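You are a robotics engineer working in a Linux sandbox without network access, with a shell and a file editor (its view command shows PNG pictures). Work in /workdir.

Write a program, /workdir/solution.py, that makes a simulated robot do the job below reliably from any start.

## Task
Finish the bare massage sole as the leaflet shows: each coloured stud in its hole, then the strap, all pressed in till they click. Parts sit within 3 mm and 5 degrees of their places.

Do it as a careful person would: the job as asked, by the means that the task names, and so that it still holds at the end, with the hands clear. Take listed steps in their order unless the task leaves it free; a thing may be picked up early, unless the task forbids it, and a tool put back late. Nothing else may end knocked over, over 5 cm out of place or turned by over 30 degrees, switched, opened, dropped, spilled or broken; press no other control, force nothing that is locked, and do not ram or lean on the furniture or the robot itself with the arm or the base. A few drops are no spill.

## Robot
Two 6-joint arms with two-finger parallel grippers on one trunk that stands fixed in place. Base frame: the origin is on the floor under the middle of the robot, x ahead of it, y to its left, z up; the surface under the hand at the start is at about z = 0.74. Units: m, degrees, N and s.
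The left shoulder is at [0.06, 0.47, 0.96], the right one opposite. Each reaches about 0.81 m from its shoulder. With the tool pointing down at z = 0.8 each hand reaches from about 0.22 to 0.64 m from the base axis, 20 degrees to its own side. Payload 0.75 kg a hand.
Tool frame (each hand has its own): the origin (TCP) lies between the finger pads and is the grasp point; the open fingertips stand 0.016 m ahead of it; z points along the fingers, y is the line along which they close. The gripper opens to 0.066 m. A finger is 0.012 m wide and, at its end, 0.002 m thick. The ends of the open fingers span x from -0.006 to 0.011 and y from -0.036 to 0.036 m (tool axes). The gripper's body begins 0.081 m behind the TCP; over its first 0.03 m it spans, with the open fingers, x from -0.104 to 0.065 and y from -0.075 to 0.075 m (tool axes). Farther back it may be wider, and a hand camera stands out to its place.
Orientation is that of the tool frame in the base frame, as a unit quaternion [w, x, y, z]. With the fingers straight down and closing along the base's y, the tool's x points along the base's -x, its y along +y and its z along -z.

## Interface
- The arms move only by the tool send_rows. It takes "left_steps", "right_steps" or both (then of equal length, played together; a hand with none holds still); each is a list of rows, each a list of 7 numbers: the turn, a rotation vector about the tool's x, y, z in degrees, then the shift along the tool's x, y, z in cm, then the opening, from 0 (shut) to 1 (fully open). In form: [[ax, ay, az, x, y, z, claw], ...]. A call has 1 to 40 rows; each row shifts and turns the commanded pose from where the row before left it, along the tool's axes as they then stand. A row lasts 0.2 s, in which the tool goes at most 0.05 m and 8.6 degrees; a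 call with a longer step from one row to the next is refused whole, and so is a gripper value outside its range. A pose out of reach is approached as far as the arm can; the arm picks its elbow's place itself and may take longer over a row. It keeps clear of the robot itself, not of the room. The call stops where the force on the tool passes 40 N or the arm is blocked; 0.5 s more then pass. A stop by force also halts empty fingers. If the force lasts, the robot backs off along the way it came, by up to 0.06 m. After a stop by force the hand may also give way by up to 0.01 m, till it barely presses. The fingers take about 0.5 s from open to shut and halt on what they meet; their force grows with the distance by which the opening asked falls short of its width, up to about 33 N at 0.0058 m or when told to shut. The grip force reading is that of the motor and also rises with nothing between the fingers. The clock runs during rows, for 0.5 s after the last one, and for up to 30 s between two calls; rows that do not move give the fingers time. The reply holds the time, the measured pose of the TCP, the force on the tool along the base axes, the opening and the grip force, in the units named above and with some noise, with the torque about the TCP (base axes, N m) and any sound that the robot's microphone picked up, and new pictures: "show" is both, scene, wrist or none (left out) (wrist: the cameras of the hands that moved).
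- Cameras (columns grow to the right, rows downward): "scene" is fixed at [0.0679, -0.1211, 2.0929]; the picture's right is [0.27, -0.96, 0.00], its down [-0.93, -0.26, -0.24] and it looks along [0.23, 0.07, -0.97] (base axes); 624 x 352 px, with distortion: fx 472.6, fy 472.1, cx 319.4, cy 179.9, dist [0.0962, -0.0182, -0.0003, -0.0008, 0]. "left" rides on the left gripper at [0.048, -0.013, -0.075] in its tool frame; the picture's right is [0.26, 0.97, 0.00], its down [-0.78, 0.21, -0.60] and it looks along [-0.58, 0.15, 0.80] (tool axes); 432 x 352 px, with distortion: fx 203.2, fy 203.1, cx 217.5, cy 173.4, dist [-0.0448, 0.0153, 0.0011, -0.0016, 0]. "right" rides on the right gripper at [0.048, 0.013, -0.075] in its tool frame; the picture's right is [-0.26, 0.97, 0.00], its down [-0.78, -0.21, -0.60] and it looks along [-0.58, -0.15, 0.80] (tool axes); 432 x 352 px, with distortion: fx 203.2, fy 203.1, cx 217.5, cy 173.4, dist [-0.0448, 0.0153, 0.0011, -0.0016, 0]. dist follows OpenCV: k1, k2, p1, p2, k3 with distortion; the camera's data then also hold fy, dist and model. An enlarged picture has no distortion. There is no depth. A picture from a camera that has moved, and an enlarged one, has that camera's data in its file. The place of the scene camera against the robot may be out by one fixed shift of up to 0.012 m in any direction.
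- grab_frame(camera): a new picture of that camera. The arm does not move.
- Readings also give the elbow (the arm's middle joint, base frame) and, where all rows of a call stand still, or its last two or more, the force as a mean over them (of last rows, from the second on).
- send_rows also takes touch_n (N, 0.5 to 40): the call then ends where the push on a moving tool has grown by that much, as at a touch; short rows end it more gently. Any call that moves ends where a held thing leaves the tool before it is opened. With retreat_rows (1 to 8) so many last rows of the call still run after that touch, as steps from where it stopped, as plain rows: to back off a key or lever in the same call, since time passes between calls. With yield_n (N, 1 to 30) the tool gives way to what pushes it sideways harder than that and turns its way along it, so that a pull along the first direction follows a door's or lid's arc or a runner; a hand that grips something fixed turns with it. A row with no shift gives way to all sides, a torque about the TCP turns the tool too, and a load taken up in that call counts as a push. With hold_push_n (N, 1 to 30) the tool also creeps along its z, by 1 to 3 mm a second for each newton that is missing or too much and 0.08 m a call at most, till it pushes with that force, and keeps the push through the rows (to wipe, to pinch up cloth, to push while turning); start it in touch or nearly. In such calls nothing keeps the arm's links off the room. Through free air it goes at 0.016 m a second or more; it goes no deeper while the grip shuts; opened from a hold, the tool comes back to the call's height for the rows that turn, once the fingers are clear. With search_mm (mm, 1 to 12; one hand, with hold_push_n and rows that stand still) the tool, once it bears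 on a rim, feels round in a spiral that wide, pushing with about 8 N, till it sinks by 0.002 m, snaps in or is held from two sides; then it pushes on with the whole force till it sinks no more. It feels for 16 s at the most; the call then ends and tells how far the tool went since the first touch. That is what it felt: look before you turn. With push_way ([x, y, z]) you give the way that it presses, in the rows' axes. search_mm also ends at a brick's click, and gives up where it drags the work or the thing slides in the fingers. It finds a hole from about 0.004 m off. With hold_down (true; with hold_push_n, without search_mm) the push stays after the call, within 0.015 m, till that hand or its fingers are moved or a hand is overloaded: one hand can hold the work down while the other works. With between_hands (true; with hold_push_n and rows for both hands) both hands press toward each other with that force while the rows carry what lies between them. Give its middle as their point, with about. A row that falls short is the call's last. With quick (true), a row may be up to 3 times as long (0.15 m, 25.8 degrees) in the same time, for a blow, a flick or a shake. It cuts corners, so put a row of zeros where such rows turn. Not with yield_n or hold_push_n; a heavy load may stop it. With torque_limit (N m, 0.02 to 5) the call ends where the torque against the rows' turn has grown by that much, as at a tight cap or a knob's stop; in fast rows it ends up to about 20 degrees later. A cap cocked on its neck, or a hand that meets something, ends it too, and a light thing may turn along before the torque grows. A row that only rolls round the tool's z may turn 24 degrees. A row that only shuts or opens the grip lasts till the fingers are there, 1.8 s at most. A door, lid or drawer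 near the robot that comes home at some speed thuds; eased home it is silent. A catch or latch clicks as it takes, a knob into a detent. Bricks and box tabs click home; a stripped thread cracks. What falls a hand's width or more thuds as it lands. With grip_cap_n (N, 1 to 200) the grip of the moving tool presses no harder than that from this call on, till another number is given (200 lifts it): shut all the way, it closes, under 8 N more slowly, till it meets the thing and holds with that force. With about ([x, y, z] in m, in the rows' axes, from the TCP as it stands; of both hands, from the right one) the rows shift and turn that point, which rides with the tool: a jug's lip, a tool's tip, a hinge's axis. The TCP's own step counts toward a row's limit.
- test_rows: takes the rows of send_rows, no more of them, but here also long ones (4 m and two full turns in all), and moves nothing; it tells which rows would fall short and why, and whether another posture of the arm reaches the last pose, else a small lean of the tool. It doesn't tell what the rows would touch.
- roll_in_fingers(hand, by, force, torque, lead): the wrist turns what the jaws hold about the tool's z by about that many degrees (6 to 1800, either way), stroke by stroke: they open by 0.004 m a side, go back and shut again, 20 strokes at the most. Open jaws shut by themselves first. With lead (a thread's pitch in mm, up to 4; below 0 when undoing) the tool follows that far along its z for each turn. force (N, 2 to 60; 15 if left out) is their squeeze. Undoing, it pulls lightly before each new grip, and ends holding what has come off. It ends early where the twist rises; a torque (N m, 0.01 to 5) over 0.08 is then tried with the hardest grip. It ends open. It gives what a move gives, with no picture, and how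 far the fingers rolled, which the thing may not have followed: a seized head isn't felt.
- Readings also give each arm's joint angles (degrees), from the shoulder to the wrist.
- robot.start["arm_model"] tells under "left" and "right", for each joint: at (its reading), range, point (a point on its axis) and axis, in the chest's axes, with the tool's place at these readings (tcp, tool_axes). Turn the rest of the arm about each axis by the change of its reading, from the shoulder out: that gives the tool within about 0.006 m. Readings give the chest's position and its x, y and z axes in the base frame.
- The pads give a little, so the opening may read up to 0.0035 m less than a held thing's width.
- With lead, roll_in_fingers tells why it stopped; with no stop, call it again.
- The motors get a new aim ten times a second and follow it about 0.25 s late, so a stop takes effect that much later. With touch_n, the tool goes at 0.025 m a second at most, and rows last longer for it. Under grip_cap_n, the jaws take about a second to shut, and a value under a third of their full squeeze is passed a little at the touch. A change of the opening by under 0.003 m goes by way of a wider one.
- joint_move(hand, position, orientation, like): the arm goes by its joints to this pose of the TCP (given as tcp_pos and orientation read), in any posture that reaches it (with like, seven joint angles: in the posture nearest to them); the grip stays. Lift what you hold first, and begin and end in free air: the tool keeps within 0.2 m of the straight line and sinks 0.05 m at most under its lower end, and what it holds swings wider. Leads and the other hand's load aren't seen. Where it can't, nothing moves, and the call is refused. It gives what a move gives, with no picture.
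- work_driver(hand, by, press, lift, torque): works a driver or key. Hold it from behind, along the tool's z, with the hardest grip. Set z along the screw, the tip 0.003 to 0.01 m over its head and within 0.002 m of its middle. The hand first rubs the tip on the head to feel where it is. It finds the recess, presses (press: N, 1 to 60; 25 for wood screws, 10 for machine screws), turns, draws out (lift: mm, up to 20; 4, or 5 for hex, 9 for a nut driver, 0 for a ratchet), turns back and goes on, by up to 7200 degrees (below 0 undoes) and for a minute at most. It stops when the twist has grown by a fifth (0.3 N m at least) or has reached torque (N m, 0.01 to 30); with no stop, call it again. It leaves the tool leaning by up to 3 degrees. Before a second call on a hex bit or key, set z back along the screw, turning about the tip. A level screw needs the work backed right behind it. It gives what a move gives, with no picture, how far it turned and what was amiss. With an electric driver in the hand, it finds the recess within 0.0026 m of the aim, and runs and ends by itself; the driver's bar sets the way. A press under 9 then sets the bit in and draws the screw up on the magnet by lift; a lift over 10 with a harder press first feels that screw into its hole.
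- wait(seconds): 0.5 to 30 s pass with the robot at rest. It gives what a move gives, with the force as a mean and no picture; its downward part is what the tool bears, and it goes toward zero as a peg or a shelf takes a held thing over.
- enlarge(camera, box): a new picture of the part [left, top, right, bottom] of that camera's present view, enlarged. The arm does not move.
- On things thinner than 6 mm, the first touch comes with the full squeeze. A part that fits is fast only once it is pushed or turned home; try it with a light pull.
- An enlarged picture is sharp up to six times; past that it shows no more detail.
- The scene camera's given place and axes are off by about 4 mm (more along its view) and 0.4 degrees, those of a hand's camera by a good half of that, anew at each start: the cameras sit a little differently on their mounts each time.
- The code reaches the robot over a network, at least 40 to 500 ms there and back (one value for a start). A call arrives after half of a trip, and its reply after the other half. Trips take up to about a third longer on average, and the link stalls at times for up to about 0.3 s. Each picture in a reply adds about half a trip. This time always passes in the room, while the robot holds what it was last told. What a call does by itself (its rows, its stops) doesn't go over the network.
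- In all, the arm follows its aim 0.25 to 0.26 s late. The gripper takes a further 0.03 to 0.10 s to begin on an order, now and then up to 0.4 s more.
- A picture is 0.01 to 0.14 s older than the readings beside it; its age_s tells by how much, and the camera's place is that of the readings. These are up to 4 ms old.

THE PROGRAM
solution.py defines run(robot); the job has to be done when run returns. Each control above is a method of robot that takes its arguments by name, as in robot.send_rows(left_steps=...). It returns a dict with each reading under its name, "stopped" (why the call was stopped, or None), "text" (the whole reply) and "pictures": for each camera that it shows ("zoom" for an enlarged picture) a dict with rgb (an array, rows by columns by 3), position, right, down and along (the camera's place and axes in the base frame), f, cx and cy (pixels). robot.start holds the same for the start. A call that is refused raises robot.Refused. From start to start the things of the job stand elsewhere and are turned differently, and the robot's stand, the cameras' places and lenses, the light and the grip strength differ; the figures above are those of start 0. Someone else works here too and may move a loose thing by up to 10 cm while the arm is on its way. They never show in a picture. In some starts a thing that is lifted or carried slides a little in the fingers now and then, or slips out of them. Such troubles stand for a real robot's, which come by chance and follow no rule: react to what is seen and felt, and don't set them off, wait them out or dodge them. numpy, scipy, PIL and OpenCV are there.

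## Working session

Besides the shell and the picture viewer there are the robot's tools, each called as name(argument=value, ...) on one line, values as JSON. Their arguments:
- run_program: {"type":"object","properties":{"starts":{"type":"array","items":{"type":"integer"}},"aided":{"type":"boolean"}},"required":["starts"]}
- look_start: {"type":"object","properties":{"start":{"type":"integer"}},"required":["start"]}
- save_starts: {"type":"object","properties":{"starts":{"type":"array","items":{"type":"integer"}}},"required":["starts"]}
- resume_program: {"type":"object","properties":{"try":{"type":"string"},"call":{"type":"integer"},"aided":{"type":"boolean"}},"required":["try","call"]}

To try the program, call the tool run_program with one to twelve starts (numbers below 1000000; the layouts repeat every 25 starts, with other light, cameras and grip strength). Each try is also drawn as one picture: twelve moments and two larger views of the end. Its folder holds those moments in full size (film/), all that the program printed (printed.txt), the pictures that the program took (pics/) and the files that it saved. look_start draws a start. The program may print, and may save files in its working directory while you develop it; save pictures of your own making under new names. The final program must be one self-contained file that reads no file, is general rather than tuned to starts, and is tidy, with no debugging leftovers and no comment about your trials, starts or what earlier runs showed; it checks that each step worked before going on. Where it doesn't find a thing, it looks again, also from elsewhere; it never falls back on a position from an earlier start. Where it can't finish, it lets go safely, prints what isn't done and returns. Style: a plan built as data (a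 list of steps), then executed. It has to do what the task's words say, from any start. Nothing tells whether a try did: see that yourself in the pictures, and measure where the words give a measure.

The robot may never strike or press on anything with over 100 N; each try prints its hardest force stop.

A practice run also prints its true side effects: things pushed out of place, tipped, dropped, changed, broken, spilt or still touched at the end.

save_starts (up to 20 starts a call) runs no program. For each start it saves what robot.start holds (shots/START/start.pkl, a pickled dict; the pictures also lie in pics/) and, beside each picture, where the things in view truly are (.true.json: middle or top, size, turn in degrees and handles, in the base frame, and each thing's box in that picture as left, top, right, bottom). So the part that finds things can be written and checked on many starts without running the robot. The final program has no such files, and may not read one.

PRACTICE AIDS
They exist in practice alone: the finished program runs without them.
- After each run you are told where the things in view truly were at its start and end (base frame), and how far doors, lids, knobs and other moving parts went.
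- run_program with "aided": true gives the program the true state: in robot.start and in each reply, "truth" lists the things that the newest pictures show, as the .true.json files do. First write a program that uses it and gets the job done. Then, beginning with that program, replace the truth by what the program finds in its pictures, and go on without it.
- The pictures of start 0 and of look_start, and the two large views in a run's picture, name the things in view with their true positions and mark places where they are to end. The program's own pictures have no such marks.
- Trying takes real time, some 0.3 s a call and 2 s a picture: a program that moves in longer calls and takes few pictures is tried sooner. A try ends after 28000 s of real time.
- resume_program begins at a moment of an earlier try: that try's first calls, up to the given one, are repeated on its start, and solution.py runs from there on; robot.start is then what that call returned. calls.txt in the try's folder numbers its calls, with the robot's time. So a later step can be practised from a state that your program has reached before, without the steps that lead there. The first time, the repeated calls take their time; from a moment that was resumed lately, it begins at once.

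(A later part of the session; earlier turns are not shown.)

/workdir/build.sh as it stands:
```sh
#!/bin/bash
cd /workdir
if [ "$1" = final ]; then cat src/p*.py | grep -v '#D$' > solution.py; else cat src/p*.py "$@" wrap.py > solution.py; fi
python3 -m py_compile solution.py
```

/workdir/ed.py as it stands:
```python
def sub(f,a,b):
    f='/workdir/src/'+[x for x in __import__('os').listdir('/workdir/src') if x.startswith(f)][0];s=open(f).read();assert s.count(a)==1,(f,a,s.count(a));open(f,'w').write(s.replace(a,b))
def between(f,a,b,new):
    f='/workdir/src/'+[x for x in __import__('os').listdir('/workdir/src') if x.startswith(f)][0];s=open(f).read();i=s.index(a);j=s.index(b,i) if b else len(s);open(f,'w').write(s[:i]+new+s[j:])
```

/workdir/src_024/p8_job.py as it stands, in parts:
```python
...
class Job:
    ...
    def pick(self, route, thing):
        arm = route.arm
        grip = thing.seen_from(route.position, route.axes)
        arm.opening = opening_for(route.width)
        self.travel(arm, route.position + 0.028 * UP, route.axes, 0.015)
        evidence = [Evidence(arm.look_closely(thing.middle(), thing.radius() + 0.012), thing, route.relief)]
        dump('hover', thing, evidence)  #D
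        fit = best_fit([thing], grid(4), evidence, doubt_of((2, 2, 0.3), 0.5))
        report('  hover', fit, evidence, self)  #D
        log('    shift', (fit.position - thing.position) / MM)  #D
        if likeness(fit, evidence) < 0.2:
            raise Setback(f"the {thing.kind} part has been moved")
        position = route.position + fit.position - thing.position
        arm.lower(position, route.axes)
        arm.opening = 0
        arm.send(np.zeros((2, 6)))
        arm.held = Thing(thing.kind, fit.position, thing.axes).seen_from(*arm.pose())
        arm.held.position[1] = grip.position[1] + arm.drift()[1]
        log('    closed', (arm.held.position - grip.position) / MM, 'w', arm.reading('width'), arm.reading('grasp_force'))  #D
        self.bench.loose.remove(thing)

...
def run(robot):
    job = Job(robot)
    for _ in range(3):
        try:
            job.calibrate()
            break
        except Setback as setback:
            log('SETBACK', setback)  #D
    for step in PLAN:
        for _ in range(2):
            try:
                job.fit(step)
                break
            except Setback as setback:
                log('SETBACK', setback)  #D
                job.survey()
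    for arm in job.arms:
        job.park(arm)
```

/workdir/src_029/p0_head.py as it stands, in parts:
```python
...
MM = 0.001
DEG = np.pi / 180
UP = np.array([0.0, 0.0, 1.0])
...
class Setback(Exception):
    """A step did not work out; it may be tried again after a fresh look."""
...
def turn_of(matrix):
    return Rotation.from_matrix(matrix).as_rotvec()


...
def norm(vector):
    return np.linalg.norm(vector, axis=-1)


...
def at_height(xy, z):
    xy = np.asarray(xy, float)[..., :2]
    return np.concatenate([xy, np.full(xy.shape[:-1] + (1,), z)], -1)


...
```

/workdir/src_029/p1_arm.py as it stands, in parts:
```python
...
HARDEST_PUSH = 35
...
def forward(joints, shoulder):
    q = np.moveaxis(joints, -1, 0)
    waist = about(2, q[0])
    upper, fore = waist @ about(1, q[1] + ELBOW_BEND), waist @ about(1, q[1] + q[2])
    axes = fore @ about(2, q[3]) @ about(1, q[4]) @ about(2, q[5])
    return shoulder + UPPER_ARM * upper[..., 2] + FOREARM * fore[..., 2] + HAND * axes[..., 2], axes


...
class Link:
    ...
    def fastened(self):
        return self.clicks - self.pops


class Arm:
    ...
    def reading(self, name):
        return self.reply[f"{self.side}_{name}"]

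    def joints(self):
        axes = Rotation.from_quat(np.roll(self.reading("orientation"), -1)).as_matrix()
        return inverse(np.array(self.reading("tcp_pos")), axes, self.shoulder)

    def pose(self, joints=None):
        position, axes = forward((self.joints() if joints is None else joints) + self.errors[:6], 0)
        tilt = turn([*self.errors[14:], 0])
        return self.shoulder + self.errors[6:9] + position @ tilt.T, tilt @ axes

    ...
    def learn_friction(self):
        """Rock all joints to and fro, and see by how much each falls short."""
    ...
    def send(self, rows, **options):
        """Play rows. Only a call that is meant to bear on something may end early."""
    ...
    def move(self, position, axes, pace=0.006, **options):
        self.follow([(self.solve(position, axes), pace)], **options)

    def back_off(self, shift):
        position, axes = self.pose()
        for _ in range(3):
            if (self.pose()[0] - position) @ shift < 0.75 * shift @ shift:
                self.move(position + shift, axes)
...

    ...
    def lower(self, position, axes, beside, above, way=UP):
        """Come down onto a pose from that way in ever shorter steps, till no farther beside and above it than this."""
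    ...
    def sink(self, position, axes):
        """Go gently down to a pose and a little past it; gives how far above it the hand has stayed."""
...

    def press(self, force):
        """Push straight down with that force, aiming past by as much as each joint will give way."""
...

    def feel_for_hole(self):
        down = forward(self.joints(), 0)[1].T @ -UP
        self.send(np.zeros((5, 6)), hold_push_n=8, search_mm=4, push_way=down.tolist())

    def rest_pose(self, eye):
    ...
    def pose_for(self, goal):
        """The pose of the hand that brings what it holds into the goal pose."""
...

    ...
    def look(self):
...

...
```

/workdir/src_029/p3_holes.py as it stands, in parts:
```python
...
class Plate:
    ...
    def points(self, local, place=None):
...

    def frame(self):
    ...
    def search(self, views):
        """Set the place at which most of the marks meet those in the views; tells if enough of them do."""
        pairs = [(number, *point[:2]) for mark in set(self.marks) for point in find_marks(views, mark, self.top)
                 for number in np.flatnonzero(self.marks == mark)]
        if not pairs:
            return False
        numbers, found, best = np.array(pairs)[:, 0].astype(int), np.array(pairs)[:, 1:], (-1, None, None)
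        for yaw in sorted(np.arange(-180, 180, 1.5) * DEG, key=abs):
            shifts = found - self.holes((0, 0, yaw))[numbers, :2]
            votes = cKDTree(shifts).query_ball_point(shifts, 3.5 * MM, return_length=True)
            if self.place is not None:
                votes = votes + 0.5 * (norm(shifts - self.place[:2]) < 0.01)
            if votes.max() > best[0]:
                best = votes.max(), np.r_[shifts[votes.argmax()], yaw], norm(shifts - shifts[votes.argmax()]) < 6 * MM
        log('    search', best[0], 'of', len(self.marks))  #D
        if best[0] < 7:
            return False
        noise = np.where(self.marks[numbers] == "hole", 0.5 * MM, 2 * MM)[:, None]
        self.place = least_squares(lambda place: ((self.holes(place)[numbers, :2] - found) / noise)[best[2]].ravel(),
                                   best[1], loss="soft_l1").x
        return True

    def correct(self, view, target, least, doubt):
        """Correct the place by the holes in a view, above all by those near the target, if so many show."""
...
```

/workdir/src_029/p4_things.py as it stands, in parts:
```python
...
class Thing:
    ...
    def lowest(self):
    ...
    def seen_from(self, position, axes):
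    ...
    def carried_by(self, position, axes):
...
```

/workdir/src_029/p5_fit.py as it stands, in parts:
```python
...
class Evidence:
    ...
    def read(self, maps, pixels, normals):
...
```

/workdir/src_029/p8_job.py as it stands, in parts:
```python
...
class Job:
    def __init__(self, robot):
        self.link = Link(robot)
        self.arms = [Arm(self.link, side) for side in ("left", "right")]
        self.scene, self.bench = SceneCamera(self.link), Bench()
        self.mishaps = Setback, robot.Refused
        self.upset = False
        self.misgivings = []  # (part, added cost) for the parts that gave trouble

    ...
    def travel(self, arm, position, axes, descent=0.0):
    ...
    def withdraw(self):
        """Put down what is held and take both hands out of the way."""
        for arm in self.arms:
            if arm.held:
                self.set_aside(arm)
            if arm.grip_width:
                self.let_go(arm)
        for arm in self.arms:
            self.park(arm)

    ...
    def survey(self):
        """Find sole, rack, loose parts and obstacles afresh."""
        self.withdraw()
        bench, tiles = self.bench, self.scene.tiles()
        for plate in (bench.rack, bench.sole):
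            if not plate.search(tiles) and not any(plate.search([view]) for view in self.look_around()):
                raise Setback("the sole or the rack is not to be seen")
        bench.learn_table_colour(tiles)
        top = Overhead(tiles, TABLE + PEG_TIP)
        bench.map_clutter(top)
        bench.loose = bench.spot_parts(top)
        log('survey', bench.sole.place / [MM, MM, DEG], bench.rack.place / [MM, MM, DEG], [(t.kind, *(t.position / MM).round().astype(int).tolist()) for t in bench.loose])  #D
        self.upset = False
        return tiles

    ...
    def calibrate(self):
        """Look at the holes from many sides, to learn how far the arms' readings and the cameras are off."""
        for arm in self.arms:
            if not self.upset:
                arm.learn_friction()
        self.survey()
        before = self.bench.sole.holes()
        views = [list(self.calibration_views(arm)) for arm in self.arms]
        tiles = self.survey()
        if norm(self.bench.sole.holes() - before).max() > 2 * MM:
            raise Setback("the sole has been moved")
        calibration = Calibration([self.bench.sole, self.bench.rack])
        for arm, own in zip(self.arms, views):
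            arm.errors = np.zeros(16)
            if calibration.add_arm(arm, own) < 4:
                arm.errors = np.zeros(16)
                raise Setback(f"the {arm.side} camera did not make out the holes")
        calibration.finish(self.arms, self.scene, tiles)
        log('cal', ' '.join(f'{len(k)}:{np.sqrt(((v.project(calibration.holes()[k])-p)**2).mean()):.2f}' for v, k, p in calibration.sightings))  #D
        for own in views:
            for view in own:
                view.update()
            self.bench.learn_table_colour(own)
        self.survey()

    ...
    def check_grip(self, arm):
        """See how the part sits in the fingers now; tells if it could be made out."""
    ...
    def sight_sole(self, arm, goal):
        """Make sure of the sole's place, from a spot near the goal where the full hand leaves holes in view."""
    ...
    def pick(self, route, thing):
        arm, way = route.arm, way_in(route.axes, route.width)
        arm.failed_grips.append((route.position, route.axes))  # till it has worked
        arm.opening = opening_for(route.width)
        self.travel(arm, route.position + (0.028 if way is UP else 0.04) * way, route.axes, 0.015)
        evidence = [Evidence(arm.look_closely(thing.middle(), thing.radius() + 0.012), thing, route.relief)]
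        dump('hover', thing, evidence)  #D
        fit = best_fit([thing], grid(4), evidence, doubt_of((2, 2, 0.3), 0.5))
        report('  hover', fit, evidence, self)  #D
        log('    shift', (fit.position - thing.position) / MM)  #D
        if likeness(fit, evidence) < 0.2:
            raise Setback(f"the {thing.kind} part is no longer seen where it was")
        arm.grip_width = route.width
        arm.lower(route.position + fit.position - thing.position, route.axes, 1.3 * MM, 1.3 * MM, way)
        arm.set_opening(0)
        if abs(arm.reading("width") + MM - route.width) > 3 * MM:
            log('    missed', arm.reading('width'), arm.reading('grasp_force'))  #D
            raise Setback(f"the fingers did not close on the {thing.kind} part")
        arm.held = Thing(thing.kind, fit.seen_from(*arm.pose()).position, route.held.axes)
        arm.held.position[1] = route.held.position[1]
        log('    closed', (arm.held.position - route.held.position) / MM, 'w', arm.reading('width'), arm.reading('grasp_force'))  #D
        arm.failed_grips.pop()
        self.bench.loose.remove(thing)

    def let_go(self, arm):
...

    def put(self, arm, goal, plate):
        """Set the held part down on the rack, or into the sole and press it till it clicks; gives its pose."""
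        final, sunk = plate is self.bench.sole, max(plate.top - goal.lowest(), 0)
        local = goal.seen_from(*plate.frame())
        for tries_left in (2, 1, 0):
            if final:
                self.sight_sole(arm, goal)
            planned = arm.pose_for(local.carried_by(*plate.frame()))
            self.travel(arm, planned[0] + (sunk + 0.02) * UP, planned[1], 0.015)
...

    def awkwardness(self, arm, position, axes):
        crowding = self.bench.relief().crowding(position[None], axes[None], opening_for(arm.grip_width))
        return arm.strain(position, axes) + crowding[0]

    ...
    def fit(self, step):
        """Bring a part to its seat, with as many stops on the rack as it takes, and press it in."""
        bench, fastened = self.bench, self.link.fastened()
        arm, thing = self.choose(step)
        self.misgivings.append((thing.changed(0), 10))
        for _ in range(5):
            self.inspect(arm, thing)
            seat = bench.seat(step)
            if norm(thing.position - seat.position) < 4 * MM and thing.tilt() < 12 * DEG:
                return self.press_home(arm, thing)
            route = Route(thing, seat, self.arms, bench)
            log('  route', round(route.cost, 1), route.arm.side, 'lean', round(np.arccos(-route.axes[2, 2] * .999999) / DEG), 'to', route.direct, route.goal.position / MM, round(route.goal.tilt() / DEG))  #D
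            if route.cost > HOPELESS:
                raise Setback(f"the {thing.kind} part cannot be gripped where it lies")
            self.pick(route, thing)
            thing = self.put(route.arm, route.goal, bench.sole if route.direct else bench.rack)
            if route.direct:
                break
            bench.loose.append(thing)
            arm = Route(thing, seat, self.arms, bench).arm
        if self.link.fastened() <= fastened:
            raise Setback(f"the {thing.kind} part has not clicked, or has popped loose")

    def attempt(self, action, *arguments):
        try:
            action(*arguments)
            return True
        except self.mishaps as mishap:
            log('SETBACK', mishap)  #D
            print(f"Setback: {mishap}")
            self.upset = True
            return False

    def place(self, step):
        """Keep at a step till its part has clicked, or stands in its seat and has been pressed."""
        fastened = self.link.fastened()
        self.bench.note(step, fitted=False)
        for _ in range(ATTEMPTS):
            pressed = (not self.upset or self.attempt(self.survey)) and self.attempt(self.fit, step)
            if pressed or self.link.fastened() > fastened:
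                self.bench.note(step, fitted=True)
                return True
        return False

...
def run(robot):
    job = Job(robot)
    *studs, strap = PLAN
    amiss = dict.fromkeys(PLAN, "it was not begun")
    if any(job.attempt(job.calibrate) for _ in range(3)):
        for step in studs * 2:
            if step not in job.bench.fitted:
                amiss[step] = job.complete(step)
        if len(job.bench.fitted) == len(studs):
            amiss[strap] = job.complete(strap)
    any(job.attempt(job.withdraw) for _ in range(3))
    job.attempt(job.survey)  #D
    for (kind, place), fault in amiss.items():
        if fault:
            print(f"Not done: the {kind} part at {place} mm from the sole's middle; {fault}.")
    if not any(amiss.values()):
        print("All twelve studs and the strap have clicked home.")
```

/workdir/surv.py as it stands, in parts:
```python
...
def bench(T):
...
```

```bash
cd /workdir && cat > /tmp/e.py <<'EOF'
from ed import *
sub('p8','''        self.mishaps = Setback, robot.Refused
        self.upset = False
''','''        self.mishaps = Setback, robot.Refused, ValueError, cv2.error  # the last two: a picture that is of no use
''')
sub('p8','''        self.upset = False
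        return tiles''','''        return tiles''')
sub('p8','''        for arm in self.arms:
            if not self.upset:
                arm.learn_friction()
        self.survey()
        before''','''        self.survey()
        before''')
sub('p8','''        arm.lower(route.position + fit.position - thing.position, route.axes, 1.3 * MM, 1.3 * MM, way)
''','''        position = route.position + fit.position - thing.position
        arm.lower(position, route.axes, 1.3 * MM, 1.3 * MM, way)
        if (position - arm.pose()[0]) @ way > 1.8 * MM:
            arm.back_off(0.015 * way)
            arm.lower(position, route.axes, 1.3 * MM, 1.3 * MM, way)
''')
between('p8','    def put(self','    def awkwardness','''    def line_up(self, arm, local, plate, depth):
        """Hold the part over its pose on a plate, and look how both really stand; gives the goal pose."""
        final = plate is self.bench.sole
        if final:
            self.sight_sole(arm, local.carried_by(*plate.frame()))
        for _ in range(3):
            planned = arm.pose_for(local.carried_by(*plate.frame()))
            self.travel(arm, planned[0] + (depth + 0.02) * UP, planned[1], 0.015)
            made_out = self.check_grip(arm)
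            if depth > MM:
                plate.correct(arm.look(), plate.points(local.position), 1, 0.8 * MM)
            position, axes = arm.pose_for(local.carried_by(*plate.frame()))
            if final and not made_out or self.awkwardness(arm, position, axes) > self.awkwardness(arm, *planned) + 40:
                break
            if norm(turn_of(axes @ planned[1].T)) < 6 * DEG:
                log('    put lean', round(np.arccos(-axes[2, 2] * .999999) / DEG))  #D
                return local.carried_by(*plate.frame())
        raise Setback(f"the {local.kind} part has slid in the fingers")

    def put(self, arm, goal, plate):
        """Set the held part down on the rack, or into the sole and press it till it clicks; gives its pose."""
        final, depth = plate is self.bench.sole, max(plate.top - goal.lowest(), 0)
        local = goal.seen_from(*plate.frame())
        for tries_left in (2, 1, 0):
            goal = self.line_up(arm, local, plate, depth)
            position, axes = arm.pose_for(goal)
            arm.lower(position + (depth + 2 * MM) * UP, axes, (0.7 if depth > MM else 2.5) * MM, 2 * MM)
            short = arm.sink(position, axes)
            if arm.held and short > 4 * MM and depth > MM:
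                short = arm.feel_for_hole(position, axes)
                log('    felt', (arm.pose()[0] - position) / MM, arm.reading('ft_force'))  #D
            if not arm.held or short < 5 * MM or depth < MM or not (final or tries_left):
                break
            arm.back_off(0.02 * UP)
        else:
            raise Setback(f"the {goal.kind} part does not go in")
        position = arm.pose()[0]
        for force in (7, 13):
            if final and arm.held and norm((arm.pose()[0] - position)[:2]) < 3 * MM:
                arm.press(force)
                log('    pushed', (arm.pose()[0] - position) / MM, arm.reading('ft_force'), arm.reply.get('heard'))  #D
        self.let_go(arm)
        return goal

''')
sub('p1','''    def feel_for_hole(self):
        down = forward(self.joints(), 0)[1].T @ -UP
        self.send(np.zeros((5, 6)), hold_push_n=8, search_mm=4, push_way=down.tolist())
''','''    def feel_for_hole(self, position, axes):
        """Search round a pose that the held peg has missed; gives how far above it the hand has stayed."""
        self.move(at_height(position, self.pose()[0][2]), axes, 0.003, touch_n=HARDEST_PUSH)
        if self.held:
            down = forward(self.joints(), 0)[1].T @ -UP
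            self.send(np.zeros((5, 6)), hold_push_n=8, search_mm=4, push_way=down.tolist())
        return self.pose()[0][2] - position[2]
''')
sub('p8','''        bench, fastened = self.bench, self.link.fastened()
        arm, thing''','''        bench, fastened = self.bench, self.link.fastened()
        self.survey()
        arm, thing''')
sub('p8','''            self.upset = True
            return False''','''            return False''')
sub('p8','''            pressed = (not self.upset or self.attempt(self.survey)) and self.attempt(self.fit, step)
            if pressed or self.link.fastened() > fastened:''','''            if self.attempt(self.fit, step) or self.link.fastened() > fastened:''')
sub('p8','''                self.upset = True
''','')
sub('p8','''    if any(job.attempt(job.calibrate)''','''    for arm in job.arms:
        job.attempt(arm.learn_friction)
    if any(job.attempt(job.calibrate)''')
EOF
python3 -c "exec(open('/tmp/e.py').read())" && grep -n upset src/*.py; cat x2.py
```

```text
def run(robot):
    job = Job(robot)
    any(job.attempt(job.calibrate) for _ in range(3))
    print(job.complete(PLAN[-1]))
    job.attempt(job.survey)
```

```bash
cd /workdir && ./build.sh
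```

```text
(no output)
```

run_program(starts=[301,302,304,306,310,314,315,316], aided=true)

```text
start 301: the program ran to its end; ended at 1390 s after 667 calls; force stops 0; side effects: none; picture: runs/030_start301/film.png
truly, at the start (base frame, m): bare massage sole middle [0.462, -0.147, 0.752], turned -92.0 degrees; red stud middle [0.28, 0.03, 0.752], turned -87.0 degrees; green stud middle [0.281, -0.085, 0.752], turned 33.0 degrees; white stud middle [0.27, 0.08, 0.752], turned 154.0 degrees; yellow stud middle [0.474, 0.076, 0.756], turned -90.0 degrees; red stud middle [0.592, 0.125, 0.752], turned 133.0 degrees; green stud middle [0.332, -0.093, 0.749], turned -180.0 degrees; yellow stud middle [0.462, -0.053, 0.752], turned 49.0 degrees; red stud middle [0.534, 0.021, 0.752], turned -104.0 degrees; green stud middle [0.297, -0.019, 0.752], turned 18.0 degrees; white stud middle [0.533, 0.179, 0.752], turned 25.0 degrees; yellow stud middle [0.334, 0.14, 0.752], turned 25.0 degrees; yellow stud middle [0.435, 0.134, 0.752], turned -6.0 degrees; slipper strap middle [0.567, -0.017, 0.772], turned -88.0 degrees; finished massage slipper middle [0.46, -0.284, 0.78], turned -92.0 degrees; shelf support middle [0.342, 0.223, 0.746], turned 95.0 degrees
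truly, at the end (base frame, m): bare massage sole middle [0.456, -0.145, 0.752], turned -94.0 degrees; red stud middle [0.554, -0.134, 0.766], turned -146.0 degrees; green stud middle [0.445, -0.124, 0.766], turned -11.0 degrees; white stud middle [0.517, -0.149, 0.766], turned 166.0 degrees; yellow stud middle [0.481, -0.128, 0.766], turned -135.0 degrees; red stud middle [0.411, -0.123, 0.766], turned 39.0 degrees; green stud middle [0.409, -0.158, 0.766], turned -67.0 degrees; yellow stud middle [0.348, -0.12, 0.766], turned 14.0 degrees; red stud middle [0.478, -0.164, 0.766], turned -47.0 degrees; green stud middle [0.552, -0.172, 0.766], turned -1.0 degrees; white stud middle [0.378, -0.139, 0.766], turned -38.0 degrees; yellow stud middle [0.346, -0.154, 0.766], turned -39.0 degrees; yellow stud middle [0.442, -0.162, 0.766], turned -46.0 degrees; slipper strap middle [0.48, -0.146, 0.788], turned -94.0 degrees; shelf support middle [0.342, 0.223, 0.746], turned 95.0 degrees; header post middle [0.412, 0.325, 0.747], turned -90.0 degrees
Setback: the white part has not clicked, or has popped loose
Setback: the red part has slid in the fingers
Setback: the red part has not clicked, or has popped loose
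All twelve studs and the strap have clicked home.

start 302: the program ran to its end; ended at 1229 s after 519 calls; force stops 0; side effects: none; picture: runs/030_start302/film.png
truly, at the start (base frame, m): bare massage sole middle [0.45, -0.042, 0.752], turned -93.0 degrees; red stud middle [0.28, 0.254, 0.752], turned 136.0 degrees; green stud middle [0.322, 0.235, 0.752], turned -7.0 degrees; white stud middle [0.368, 0.244, 0.752], turned -32.0 degrees; yellow stud middle [0.434, 0.212, 0.752], turned -69.0 degrees; red stud middle [0.567, 0.063, 0.752], turned 128.0 degrees; green stud middle [0.51, 0.093, 0.752], turned -163.0 degrees; yellow stud middle [0.273, -0.01, 0.752], turned -153.0 degrees; red stud middle [0.506, 0.266, 0.752], turned -12.0 degrees; green stud middle [0.302, 0.066, 0.752], turned 46.0 degrees; white stud middle [0.292, 0.111, 0.752], turned -27.0 degrees; yellow stud middle [0.561, 0.224, 0.752], turned -62.0 degrees; yellow stud middle [0.299, 0.186, 0.752], turned 100.0 degrees; slipper strap middle [0.571, 0.139, 0.772], turned -93.0 degrees; shelf support middle [0.438, 0.323, 0.746], turned 86.0 degrees; shelf support middle [0.342, 0.323, 0.746], turned 95.0 degrees
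truly, at the end (base frame, m): bare massage sole middle [0.444, -0.043, 0.752], turned -97.0 degrees; red stud middle [0.401, -0.018, 0.766], turned -177.0 degrees; green stud middle [0.396, -0.054, 0.766], turned 32.0 degrees; white stud middle [0.367, -0.033, 0.766], turned -29.0 degrees; yellow stud middle [0.338, -0.012, 0.766], turned -78.0 degrees; red stud middle [0.543, -0.037, 0.766], turned 68.0 degrees; green stud middle [0.435, -0.021, 0.766], turned 146.0 degrees; yellow stud middle [0.334, -0.046, 0.766], turned 142.0 degrees; red stud middle [0.466, -0.063, 0.766], turned -84.0 degrees; green stud middle [0.539, -0.075, 0.766], turned 29.0 degrees; white stud middle [0.506, -0.05, 0.766], turned -43.0 degrees; yellow stud middle [0.43, -0.059, 0.766], turned 159.0 degrees; slipper strap middle [0.468, -0.045, 0.788], turned -98.0 degrees; shelf support middle [0.342, 0.323, 0.746], turned 95.0 degrees
Setback: the red part has not clicked, or has popped loose
Setback: the yellow part has not clicked, or has popped loose
All twelve studs and the strap have clicked home.

start 304: the program ran to its end; ended at 992 s after 505 calls; force stops 0; side effects: none; picture: runs/030_start304/film.png
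truly, at the start (base frame, m): bare massage sole middle [0.46, -0.236, 0.752], turned -90.0 degrees; red stud middle [0.282, -0.003, 0.752], turned -178.0 degrees; green stud middle [0.565, -0.114, 0.752], turned 73.0 degrees; white stud middle [0.302, 0.04, 0.752], turned -58.0 degrees; yellow stud middle [0.474, -0.024, 0.756], turned -90.0 degrees; red stud middle [0.295, -0.194, 0.752], turned 153.0 degrees; green stud middle [0.286, -0.138, 0.752], turned 102.0 degrees; yellow stud middle [0.502, 0.061, 0.752], turned 42.0 degrees; red stud middle [0.432, -0.154, 0.752], turned 54.0 degrees; green stud middle [0.352, -0.153, 0.752], turned 75.0 degrees; white stud middle [0.474, -0.116, 0.756], turned -90.0 degrees; yellow stud middle [0.434, 0.056, 0.752], turned -97.0 degrees; yellow stud middle [0.381, 0.045, 0.752], turned 62.0 degrees; slipper strap middle [0.581, -0.022, 0.772], turned -133.0 degrees; finished massage slipper middle [0.46, -0.384, 0.78], turned -92.0 degrees; shelf support middle [0.342, 0.123, 0.746], turned 95.0 degrees
truly, at the end (base frame, m): bare massage sole middle [0.464, -0.241, 0.752], turned -89.0 degrees; green stud middle [0.562, -0.259, 0.766], turned 53.0 degrees; white stud middle [0.386, -0.242, 0.766], turned -57.0 degrees; yellow stud middle [0.355, -0.259, 0.766], turned -55.0 degrees; red stud middle [0.417, -0.222, 0.766], turned -165.0 degrees; green stud middle [0.418, -0.258, 0.766], turned 23.0 degrees; yellow stud middle [0.452, -0.259, 0.766], turned -15.0 degrees; red stud middle [0.561, -0.221, 0.766], turned 29.0 degrees; green stud middle [0.451, -0.221, 0.766], turned 49.0 degrees; white stud middle [0.526, -0.239, 0.766], turned -98.0 degrees; yellow stud middle [0.487, -0.222, 0.766], turned -149.0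 degrees; yellow stud middle [0.354, -0.226, 0.766], turned -2.0 degrees; slipper strap middle [0.488, -0.24, 0.788], turned -89.0 degrees; shelf support middle [0.342, 0.123, 0.746], turned 95.0 degrees; header post middle [0.412, 0.225, 0.747], turned -90.0 degrees; header post middle [0.412, 0.275, 0.747], turned -90.0 degrees
Setback: the white part has not clicked, or has popped loose
Setback: the yellow part has not clicked, or has popped loose
All twelve studs and the strap have clicked home.

start 306: the program ran to its end; ended at 1549 s after 679 calls; force stops 0; side effects: none; picture: runs/030_start306/film.png
truly, at the start (base frame, m): bare massage sole middle [0.46, -0.136, 0.752], turned -90.0 degrees; red stud middle [0.374, 0.156, 0.749], turned 8.0 degrees; green stud middle [0.283, 0.087, 0.752], turned 168.0 degrees; white stud middle [0.293, -0.059, 0.752], turned 11.0 degrees; yellow stud middle [0.288, 0.156, 0.752], turned -15.0 degrees; red stud middle [0.414, 0.175, 0.752], turned -69.0 degrees; green stud middle [0.352, 0.147, 0.752], turned 172.0 degrees; yellow stud middle [0.275, 0.041, 0.752], turned -151.0 degrees; red stud middle [0.56, -0.043, 0.752], turned 144.0 degrees; green stud middle [0.273, -0.019, 0.752], turned 11.0 degrees; white stud middle [0.532, 0.171, 0.752], turned -29.0 degrees; yellow stud middle [0.28, -0.146, 0.752], turned -9.0 degrees; yellow stud middle [0.619, 0.154, 0.752], turned -151.0 degrees; slipper strap middle [0.553, 0.05, 0.772], turned -50.0 degrees; shelf support middle [0.342, 0.223, 0.746], turned 95.0 degrees; shelf support middle [0.438, 0.223, 0.746], turned -26.0 degrees
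truly, at the end (base frame, m): bare massage sole middle [0.461, -0.136, 0.752], turned -91.0 degrees; red stud middle [0.416, -0.116, 0.766], turned -19.0 degrees; green stud middle [0.559, -0.159, 0.766], turned 113.0 degrees; white stud middle [0.523, -0.137, 0.766], turned -11.0 degrees; yellow stud middle [0.486, -0.118, 0.766], turned -47.0 degrees; red stud middle [0.485, -0.154, 0.766], turned -57.0 degrees; green stud middle [0.415, -0.152, 0.766], turned -169.0 degrees; yellow stud middle [0.353, -0.117, 0.766], turned 131.0 degrees; red stud middle [0.56, -0.121, 0.766], turned 145.0 degrees; green stud middle [0.45, -0.116, 0.766], turned 78.0 degrees; white stud middle [0.383, -0.135, 0.766], turned -25.0 degrees; yellow stud middle [0.352, -0.151, 0.766], turned -53.0 degrees; yellow stud middle [0.449, -0.154, 0.766], turned 146.0 degrees; slipper strap middle [0.485, -0.136, 0.788], turned -91.0 degrees; shelf support middle [0.342, 0.223, 0.746], turned 95.0 degrees; header post middle [0.412, 0.325, 0.747], turned -90.0 degrees
Setback: the green part has not clicked, or has popped loose
All twelve studs and the strap have clicked home.

start 310: the program ran to its end; ended at 1204 s after 591 calls; force stops 0; side effects: none; picture: runs/030_start310/film.png
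truly, at the start (base frame, m): bare massage sole middle [0.46, -0.136, 0.752], turned -90.0 degrees; red stud middle [0.303, 0.115, 0.752], turned 5.0 degrees; green stud middle [0.327, 0.156, 0.752], turned -148.0 degrees; white stud middle [0.382, 0.077, 0.756], turned -86.0 degrees; yellow stud middle [0.41, 0.152, 0.752], turned 136.0 degrees; red stud middle [0.283, -0.1, 0.752], turned -163.0 degrees; green stud middle [0.536, -0.02, 0.752], turned -84.0 degrees; yellow stud middle [0.285, 0.067, 0.752], turned 26.0 degrees; red stud middle [0.36, -0.054, 0.752], turned 134.0 degrees; green stud middle [0.441, 0.11, 0.752], turned -107.0 degrees; white stud middle [0.282, 0.007, 0.752], turned 132.0 degrees; yellow stud middle [0.522, 0.165, 0.752], turned 1.0 degrees; yellow stud middle [0.577, -0.023, 0.752], turned 137.0 degrees; slipper strap middle [0.55, 0.085, 0.772], turned 99.0 degrees; shelf support middle [0.342, 0.223, 0.746], turned 95.0 degrees; shelf support middle [0.438, 0.223, 0.746], turned 86.0 degrees
truly, at the end (base frame, m): bare massage sole middle [0.469, -0.128, 0.752], turned -87.0 degrees; red stud middle [0.422, -0.111, 0.766], turned -33.0 degrees; green stud middle [0.456, -0.108, 0.766], turned 163.0 degrees; white stud middle [0.391, -0.131, 0.766], turned -90.0 degrees; yellow stud middle [0.492, -0.108, 0.766], turned 103.0 degrees; red stud middle [0.493, -0.144, 0.766], turned 162.0 degrees; green stud middle [0.568, -0.144, 0.766], turned -100.0 degrees; yellow stud middle [0.359, -0.116, 0.766], turned -25.0 degrees; red stud middle [0.566, -0.106, 0.766], turned 121.0 degrees; green stud middle [0.423, -0.147, 0.766], turned -82.0 degrees; white stud middle [0.531, -0.124, 0.766], turned 94.0 degrees; yellow stud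 middle [0.457, -0.146, 0.766], turned -45.0 degrees; yellow stud middle [0.361, -0.15, 0.766], turned -169.0 degrees; slipper strap middle [0.493, -0.126, 0.788], turned 93.0 degrees; shelf support middle [0.342, 0.223, 0.746], turned 95.0 degrees; header post middle [0.412, 0.325, 0.747], turned -90.0 degrees
Setback: the white part has not clicked, or has popped loose
Setback: the red part has not clicked, or has popped loose
Setback: the green part has not clicked, or has popped loose
All twelve studs and the strap have clicked home.

start 314: the program ran to its end; ended at 1238 s after 603 calls; force stops 0; side effects: none; picture: runs/030_start314/film.png
truly, at the start (base frame, m): bare massage sole middle [0.487, -0.091, 0.752], turned -89.0 degrees; red stud middle [0.538, 0.066, 0.752], turned 99.0 degrees; green stud middle [0.418, -0.002, 0.752], turned -107.0 degrees; white stud middle [0.293, -0.055, 0.752], turned -173.0 degrees; yellow stud middle [0.302, 0.077, 0.752], turned 72.0 degrees; red stud middle [0.47, -0.029, 0.752], turned 89.0 degrees; green stud middle [0.286, 0.157, 0.752], turned -6.0 degrees; yellow stud middle [0.365, 0.197, 0.752], turned 77.0 degrees; red stud middle [0.302, -0.101, 0.752], turned 2.0 degrees; green stud middle [0.46, 0.203, 0.752], turned 133.0 degrees; white stud middle [0.599, 0.021, 0.752], turned -89.0 degrees; yellow stud middle [0.541, 0.21, 0.752], turned -112.0 degrees; yellow stud middle [0.469, 0.162, 0.752], turned 54.0 degrees; slipper strap middle [0.58, 0.097, 0.772], turned -87.0 degrees; shelf support middle [0.342, 0.273, 0.746], turned 95.0 degrees; shelf support middle [0.438, 0.273, 0.746], turned 86.0 degrees
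truly, at the end (base frame, m): bare massage sole middle [0.489, -0.094, 0.752], turned -88.0 degrees; red stud middle [0.513, -0.111, 0.766], turned 88.0 degrees; green stud middle [0.587, -0.112, 0.766], turned -138.0 degrees; white stud middle [0.55, -0.092, 0.766], turned 169.0 degrees; yellow stud middle [0.38, -0.114, 0.766], turned 94.0 degrees; red stud middle [0.442, -0.076, 0.766], turned 125.0 degrees; green stud middle [0.476, -0.074, 0.766], turned -48.0 degrees; yellow stud middle [0.477, -0.112, 0.766], turned 32.0 degrees; red stud middle [0.586, -0.074, 0.766], turned -58.0 degrees; green stud middle [0.443, -0.112, 0.766], turned 60.0 degrees; white stud middle [0.411, -0.096, 0.766], turned 152.0 degrees; yellow stud middle [0.379, -0.08, 0.766], turned -162.0 degrees; yellow stud middle [0.512, -0.075, 0.766], turned 30.0 degrees; slipper strap middle [0.512, -0.093, 0.788], turned -88.0 degrees; shelf support middle [0.342, 0.273, 0.746], turned 95.0 degrees; header post middle [0.412, 0.375, 0.747], turned -90.0 degrees
Setback: the white part has slid in the fingers
All twelve studs and the strap have clicked home.

start 315: the program ran to its end; ended at 828 s after 373 calls; force stops 0; side effects: none; picture: runs/030_start315/film.png
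truly, at the start (base frame, m): bare massage sole middle [0.462, -0.047, 0.752], turned -91.0 degrees; red stud middle [0.326, 0.049, 0.752], turned 59.0 degrees; green stud middle [0.484, 0.212, 0.752], turned 162.0 degrees; white stud middle [0.349, 0.24, 0.752], turned -83.0 degrees; yellow stud middle [0.606, 0.191, 0.752], turned -68.0 degrees; red stud middle [0.497, 0.302, 0.752], turned -103.0 degrees; green stud middle [0.612, 0.074, 0.752], turned -178.0 degrees; yellow stud middle [0.27, 0.144, 0.752], turned 38.0 degrees; red stud middle [0.277, 0.035, 0.752], turned -63.0 degrees; green stud middle [0.551, 0.229, 0.752], turned -176.0 degrees; white stud middle [0.278, 0.234, 0.752], turned 127.0 degrees; yellow stud middle [0.379, 0.05, 0.752], turned 104.0 degrees; yellow stud middle [0.467, 0.045, 0.752], turned 102.0 degrees; slipper strap middle [0.542, 0.097, 0.772], turned -81.0 degrees; finished massage slipper middle [0.46, -0.184, 0.78], turned -92.0 degrees; shelf support middle [0.342, 0.323, 0.746], turned 95.0 degrees
truly, at the end (base frame, m): bare massage sole middle [0.461, -0.045, 0.752], turned -92.0 degrees; red stud middle [0.56, -0.031, 0.766], turned 26.0 degrees; green stud middle [0.558, -0.069, 0.766], turned 138.0 degrees; white stud middle [0.523, -0.047, 0.766], turned -19.0 degrees; yellow stud middle [0.606, 0.191, 0.752], turned -68.0 degrees; red stud middle [0.416, -0.024, 0.766], turned -146.0 degrees; green stud middle [0.526, 0.103, 0.75], turned -41.0 degrees; yellow stud middle [0.27, 0.144, 0.752], turned 38.0 degrees; red stud middle [0.485, -0.064, 0.766], turned -112.0 degrees; green stud middle [0.45, -0.024, 0.766], turned 128.0 degrees; white stud middle [0.383, -0.042, 0.766], turned 171.0 degrees;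 yellow stud middle [0.379, 0.05, 0.752], turned 104.0 degrees; yellow stud middle [0.467, 0.045, 0.752], turned 102.0 degrees; slipper strap middle [0.532, 0.11, 0.772], turned -75.0 degrees; shelf support middle [0.438, 0.323, 0.746], turned 86.0 degrees; header board middle [0.58, 0.37, 0.779], turned -90.0 degrees
Setback: the fingers did not close on the green part
Setback: there is no green part where it was expected
Setback: there is no green part where it was expected
Setback: there is no green part where it was expected
CRASH RuntimeError('dev cap')

start 316: the program ran to its end; ended at 1200 s after 602 calls; force stops 0; side effects: none; picture: runs/030_start316/film.png
truly, at the start (base frame, m): bare massage sole middle [0.51, -0.235, 0.752], turned -90.0 degrees; red stud middle [0.577, 0.094, 0.752], turned -83.0 degrees; green stud middle [0.537, 0.025, 0.752], turned 70.0 degrees; white stud middle [0.346, -0.106, 0.752], turned -123.0 degrees; yellow stud middle [0.412, -0.152, 0.752], turned -35.0 degrees; red stud middle [0.346, 0.039, 0.752], turned -15.0 degrees; green stud middle [0.341, -0.152, 0.752], turned -116.0 degrees; yellow stud middle [0.584, -0.087, 0.752], turned -161.0 degrees; red stud middle [0.324, -0.047, 0.752], turned 23.0 degrees; green stud middle [0.496, 0.04, 0.752], turned -25.0 degrees; white stud middle [0.425, 0.039, 0.752], turned -24.0 degrees; yellow stud middle [0.329, -0.237, 0.752], turned -168.0 degrees; yellow stud middle [0.64, -0.098, 0.752], turned 154.0 degrees; slipper strap middle [0.623, -0.008, 0.772], turned 54.0 degrees; shelf support middle [0.392, 0.123, 0.746], turned 95.0 degrees; finished massage slipper middle [0.51, -0.384, 0.78], turned -92.0 degrees
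truly, at the end (base frame, m): bare massage sole middle [0.511, -0.239, 0.752], turned -89.0 degrees; red stud middle [0.465, -0.22, 0.766], turned -123.0 degrees; green stud middle [0.466, -0.256, 0.766], turned -147.0 degrees; white stud middle [0.573, -0.237, 0.766], turned -139.0 degrees; yellow stud middle [0.402, -0.222, 0.766], turned -76.0 degrees; red stud middle [0.609, -0.22, 0.766], turned -56.0 degrees; green stud middle [0.61, -0.258, 0.766], turned -125.0 degrees; yellow stud middle [0.535, -0.22, 0.766], turned 173.0 degrees; red stud middle [0.536, -0.256, 0.766], turned -13.0 degrees; green stud middle [0.499, -0.218, 0.766], turned -77.0 degrees; white stud middle [0.433, -0.239, 0.766], turned -80.0 degrees; yellow stud middle [0.403, -0.256, 0.766], turned -140.0 degrees; yellow stud middle [0.5, -0.256, 0.766], turned 116.0 degrees; slipper strap middle [0.495, -0.198, 0.782], turned 83.0 degrees; finished massage slipper middle [0.51, -0.384, 0.78], turned -92.0 degrees; massage slipper leaflet middle [0.793, -0.189, 0.873], turned -86.0 degrees
Setback: the part slipped out of the fingers
Setback: the part slipped out of the fingers
Setback: no strap part is to be seen
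Setback: no strap part is to be seen
CRASH RuntimeError('dev cap')
```

```bash
cd /workdir; grep -n "STEP\|SETBACK" runs/030_start315/log.txt | tail -8; awk '/STEP .*green.*-44/{f=1} f' runs/030_start315/log.txt | grep -v carry | cut -c1-260 | head -70
```

```text
329:[265] STEP ('green', (-44, -17))
348:[281] SETBACK the fingers did not close on the green part
358:[292] SETBACK there is no green part where it was expected
377:[319] SETBACK there is no green part where it was expected
396:[346] SETBACK there is no green part where it was expected
415:[373] SETBACK there is no green part where it was expected
443:    log('SETBACK', mishap)  #D
446:    if a[0]=='SETBACK' and (_SB[-1]>=5 or sum(_SB)>=16): raise RuntimeError('dev cap')
[265] STEP ('green', (-44, -17))
[270]     search 12.5 of 12
[270]     search 16.5 of 16
[270] survey [459.4 -46.7  -2.2] [406.7 128.4  -0.4] [('green', 613, 71, 754), ('yellow', 608, 188, 754), ('yellow', 381, 49, 754), ('yellow', 469, 43, 754), ('yellow', 272, 143, 754), ('strap', 544, 94, 740)]
[270]   rated [(np.float64(13.0), 613, 71, 754)]
[274]   inspect green [613.4  70.6 755.5] tilt 0.8 az -123.3 like [0.75, 0.75] | true-fit [-1.4  3.4 -1. ] tilt 0 yaw -178.0
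[274]   route 14.4 left lean 25 to True [414.8 -62.  768.5] 0
[276]   hover green [613.3  70.8 755.3] tilt 0.3 az 71.4 like [0.73] | true-fit [-1.3  3.2 -0.8] tilt 0 yaw -178.0
[276]     shift [-0.1  0.2 -0.2]
[276]       lower [-0.8  3.  25.4] [0.4 0.1 0.1] [-25.0, 19.5, 3.1]
[277]       lower [ 3.8 -2.9 15.8] [-0.8 -1.1 -0.1] [0.8, 0.1, 4.7]
[278]       lower [-0.7  1.   4.9] [0.2 0.2 0. ] [5.7, -3.7, 4.1]
[279]       lower [-1.6  1.3  2.7] [0.3 0.5 0.1] [-7.9, 6.2, 6.1]
[280]       lower [ 0.9 -0.3 -0. ] [-0.1 -0.2 -0.1] [-14.6, 12.5, 7.6]
[281]     missed 0.0 26.1
[281] SETBACK the fingers did not close on the green part
[283]     risen [-0.6  0.8 -2.5] [2.2, -0.5, -8.0]
[288]     search 12.5 of 12
[288]     search 16.5 of 16
[288] survey [459.4 -46.7  -2.2] [406.7 128.4  -0.4] [('green', 524, 99, 754), ('yellow', 608, 188, 754), ('yellow', 381, 49, 754), ('yellow', 469, 43, 754), ('yellow', 272, 143, 754), ('strap', 534, 108, 740)]
[288]   rated [(np.float64(77.2), 524, 99, 754)]
[292]   inspect green [521.5 101.7 751.2] tilt 49.7 az -178.4 like [0.51, 0.0] | true-fit [2.5 1.3 0.5] tilt 180 yaw -41.0
[292] SETBACK there is no green part where it was expected
[297]     search 12.5 of 12
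[297]     search 16.5 of 16
[297] survey [459.4 -46.7  -2.2] [406.7 128.5  -0.4] [('green', 524, 99, 754), ('yellow', 608, 188, 754), ('yellow', 381, 49, 754), ('yellow', 469, 43, 754), ('yellow', 272, 143, 754), ('strap', 534, 108, 740)]
[314]   rated [(np.float64(177.2), 524, 99, 754)]
[319]   inspect green [521.7 101.6 751.2] tilt 49.0 az -177.8 like [0.53, 0.0] | true-fit [2.4 1.3 0.5] tilt 180 yaw -41.0
[319] SETBACK there is no green part where it was expected
[324]     search 12.5 of 12
[324]     search 16.5 of 16
[324] survey [459.4 -46.7  -2.2] [406.7 128.4  -0.4] [('green', 524, 99, 754), ('yellow', 608, 188, 754), ('yellow', 381, 49, 754), ('yellow', 469, 43, 754), ('yellow', 272, 143, 754), ('strap', 534, 108, 740)]
[341]   rated [(np.float64(277.2), 524, 99, 754)]
[346]   inspect green [521.  102.4 751.2] tilt 47.7 az -177.6 like [0.46, 0.0] | true-fit [3.1 0.5 0.5] tilt 180 yaw -41.0
[346] SETBACK there is no green part where it was expected
[351]     search 12.5 of 12
[351]     search 16.5 of 16
[351] survey [459.4 -46.7  -2.2] [406.6 128.4  -0.4] [('green', 524, 99, 754), ('yellow', 608, 188, 754), ('yellow', 381, 49, 754), ('yellow', 469, 43, 754), ('yellow', 272, 143, 754), ('strap', 534, 108, 740)]
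[368]   rated [(np.float64(377.2), 524, 99, 754)]
[373]   inspect green [522.  101.3 751.2] tilt 48.8 az -179.0 like [0.49, 0.0] | true-fit [2.1 1.6 0.4] tilt 180 yaw -41.0
[373] SETBACK there is no green part where it was expected
[373] Traceback (most recent call last):
  File "solution.py", line 1617, in attempt
    action(*arguments)
    ~~~~~~^^^^^^^^^^^^
  File "solution.py", line 1598, in fit
    self.inspect(arm, thing)
    ~~~~~~~~~~~~^^^^^^^^^^^^
  File "solution.py", line 1411, in inspect
    raise Setback(f"there is no {thing.kind} part where it was expected")
<run_path>.Setback: there is no green part where it was expected

During handling of the above exception, another exception occurred:

Traceback (most recent call last):
  File "solution.py", line 1697, in run
    try: _run(_REC)
         ~~~~^^^^^^
  File "solution.py", line 1656, in run
    amiss[step] = job.complete(step)
                  ~~~~~~~~~~~~^^^^^^
  File "solution.py", line 1640, in complete
    if not self.place(other):
           ~~~~~~~~~~^^^^^^^
  File "solution.py", line 1629, in place
    if self.attempt(self.fit, step) or self.link.fastened() > fastened:
       ~~~~~~~~~~~~^^^^^^^^^^^^^^^^
  File "solution.py", line 1620, in attempt
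    log('SETBACK', mishap)  #D
    ~~~^^^^^^^^^^^^^^^^^^^
```

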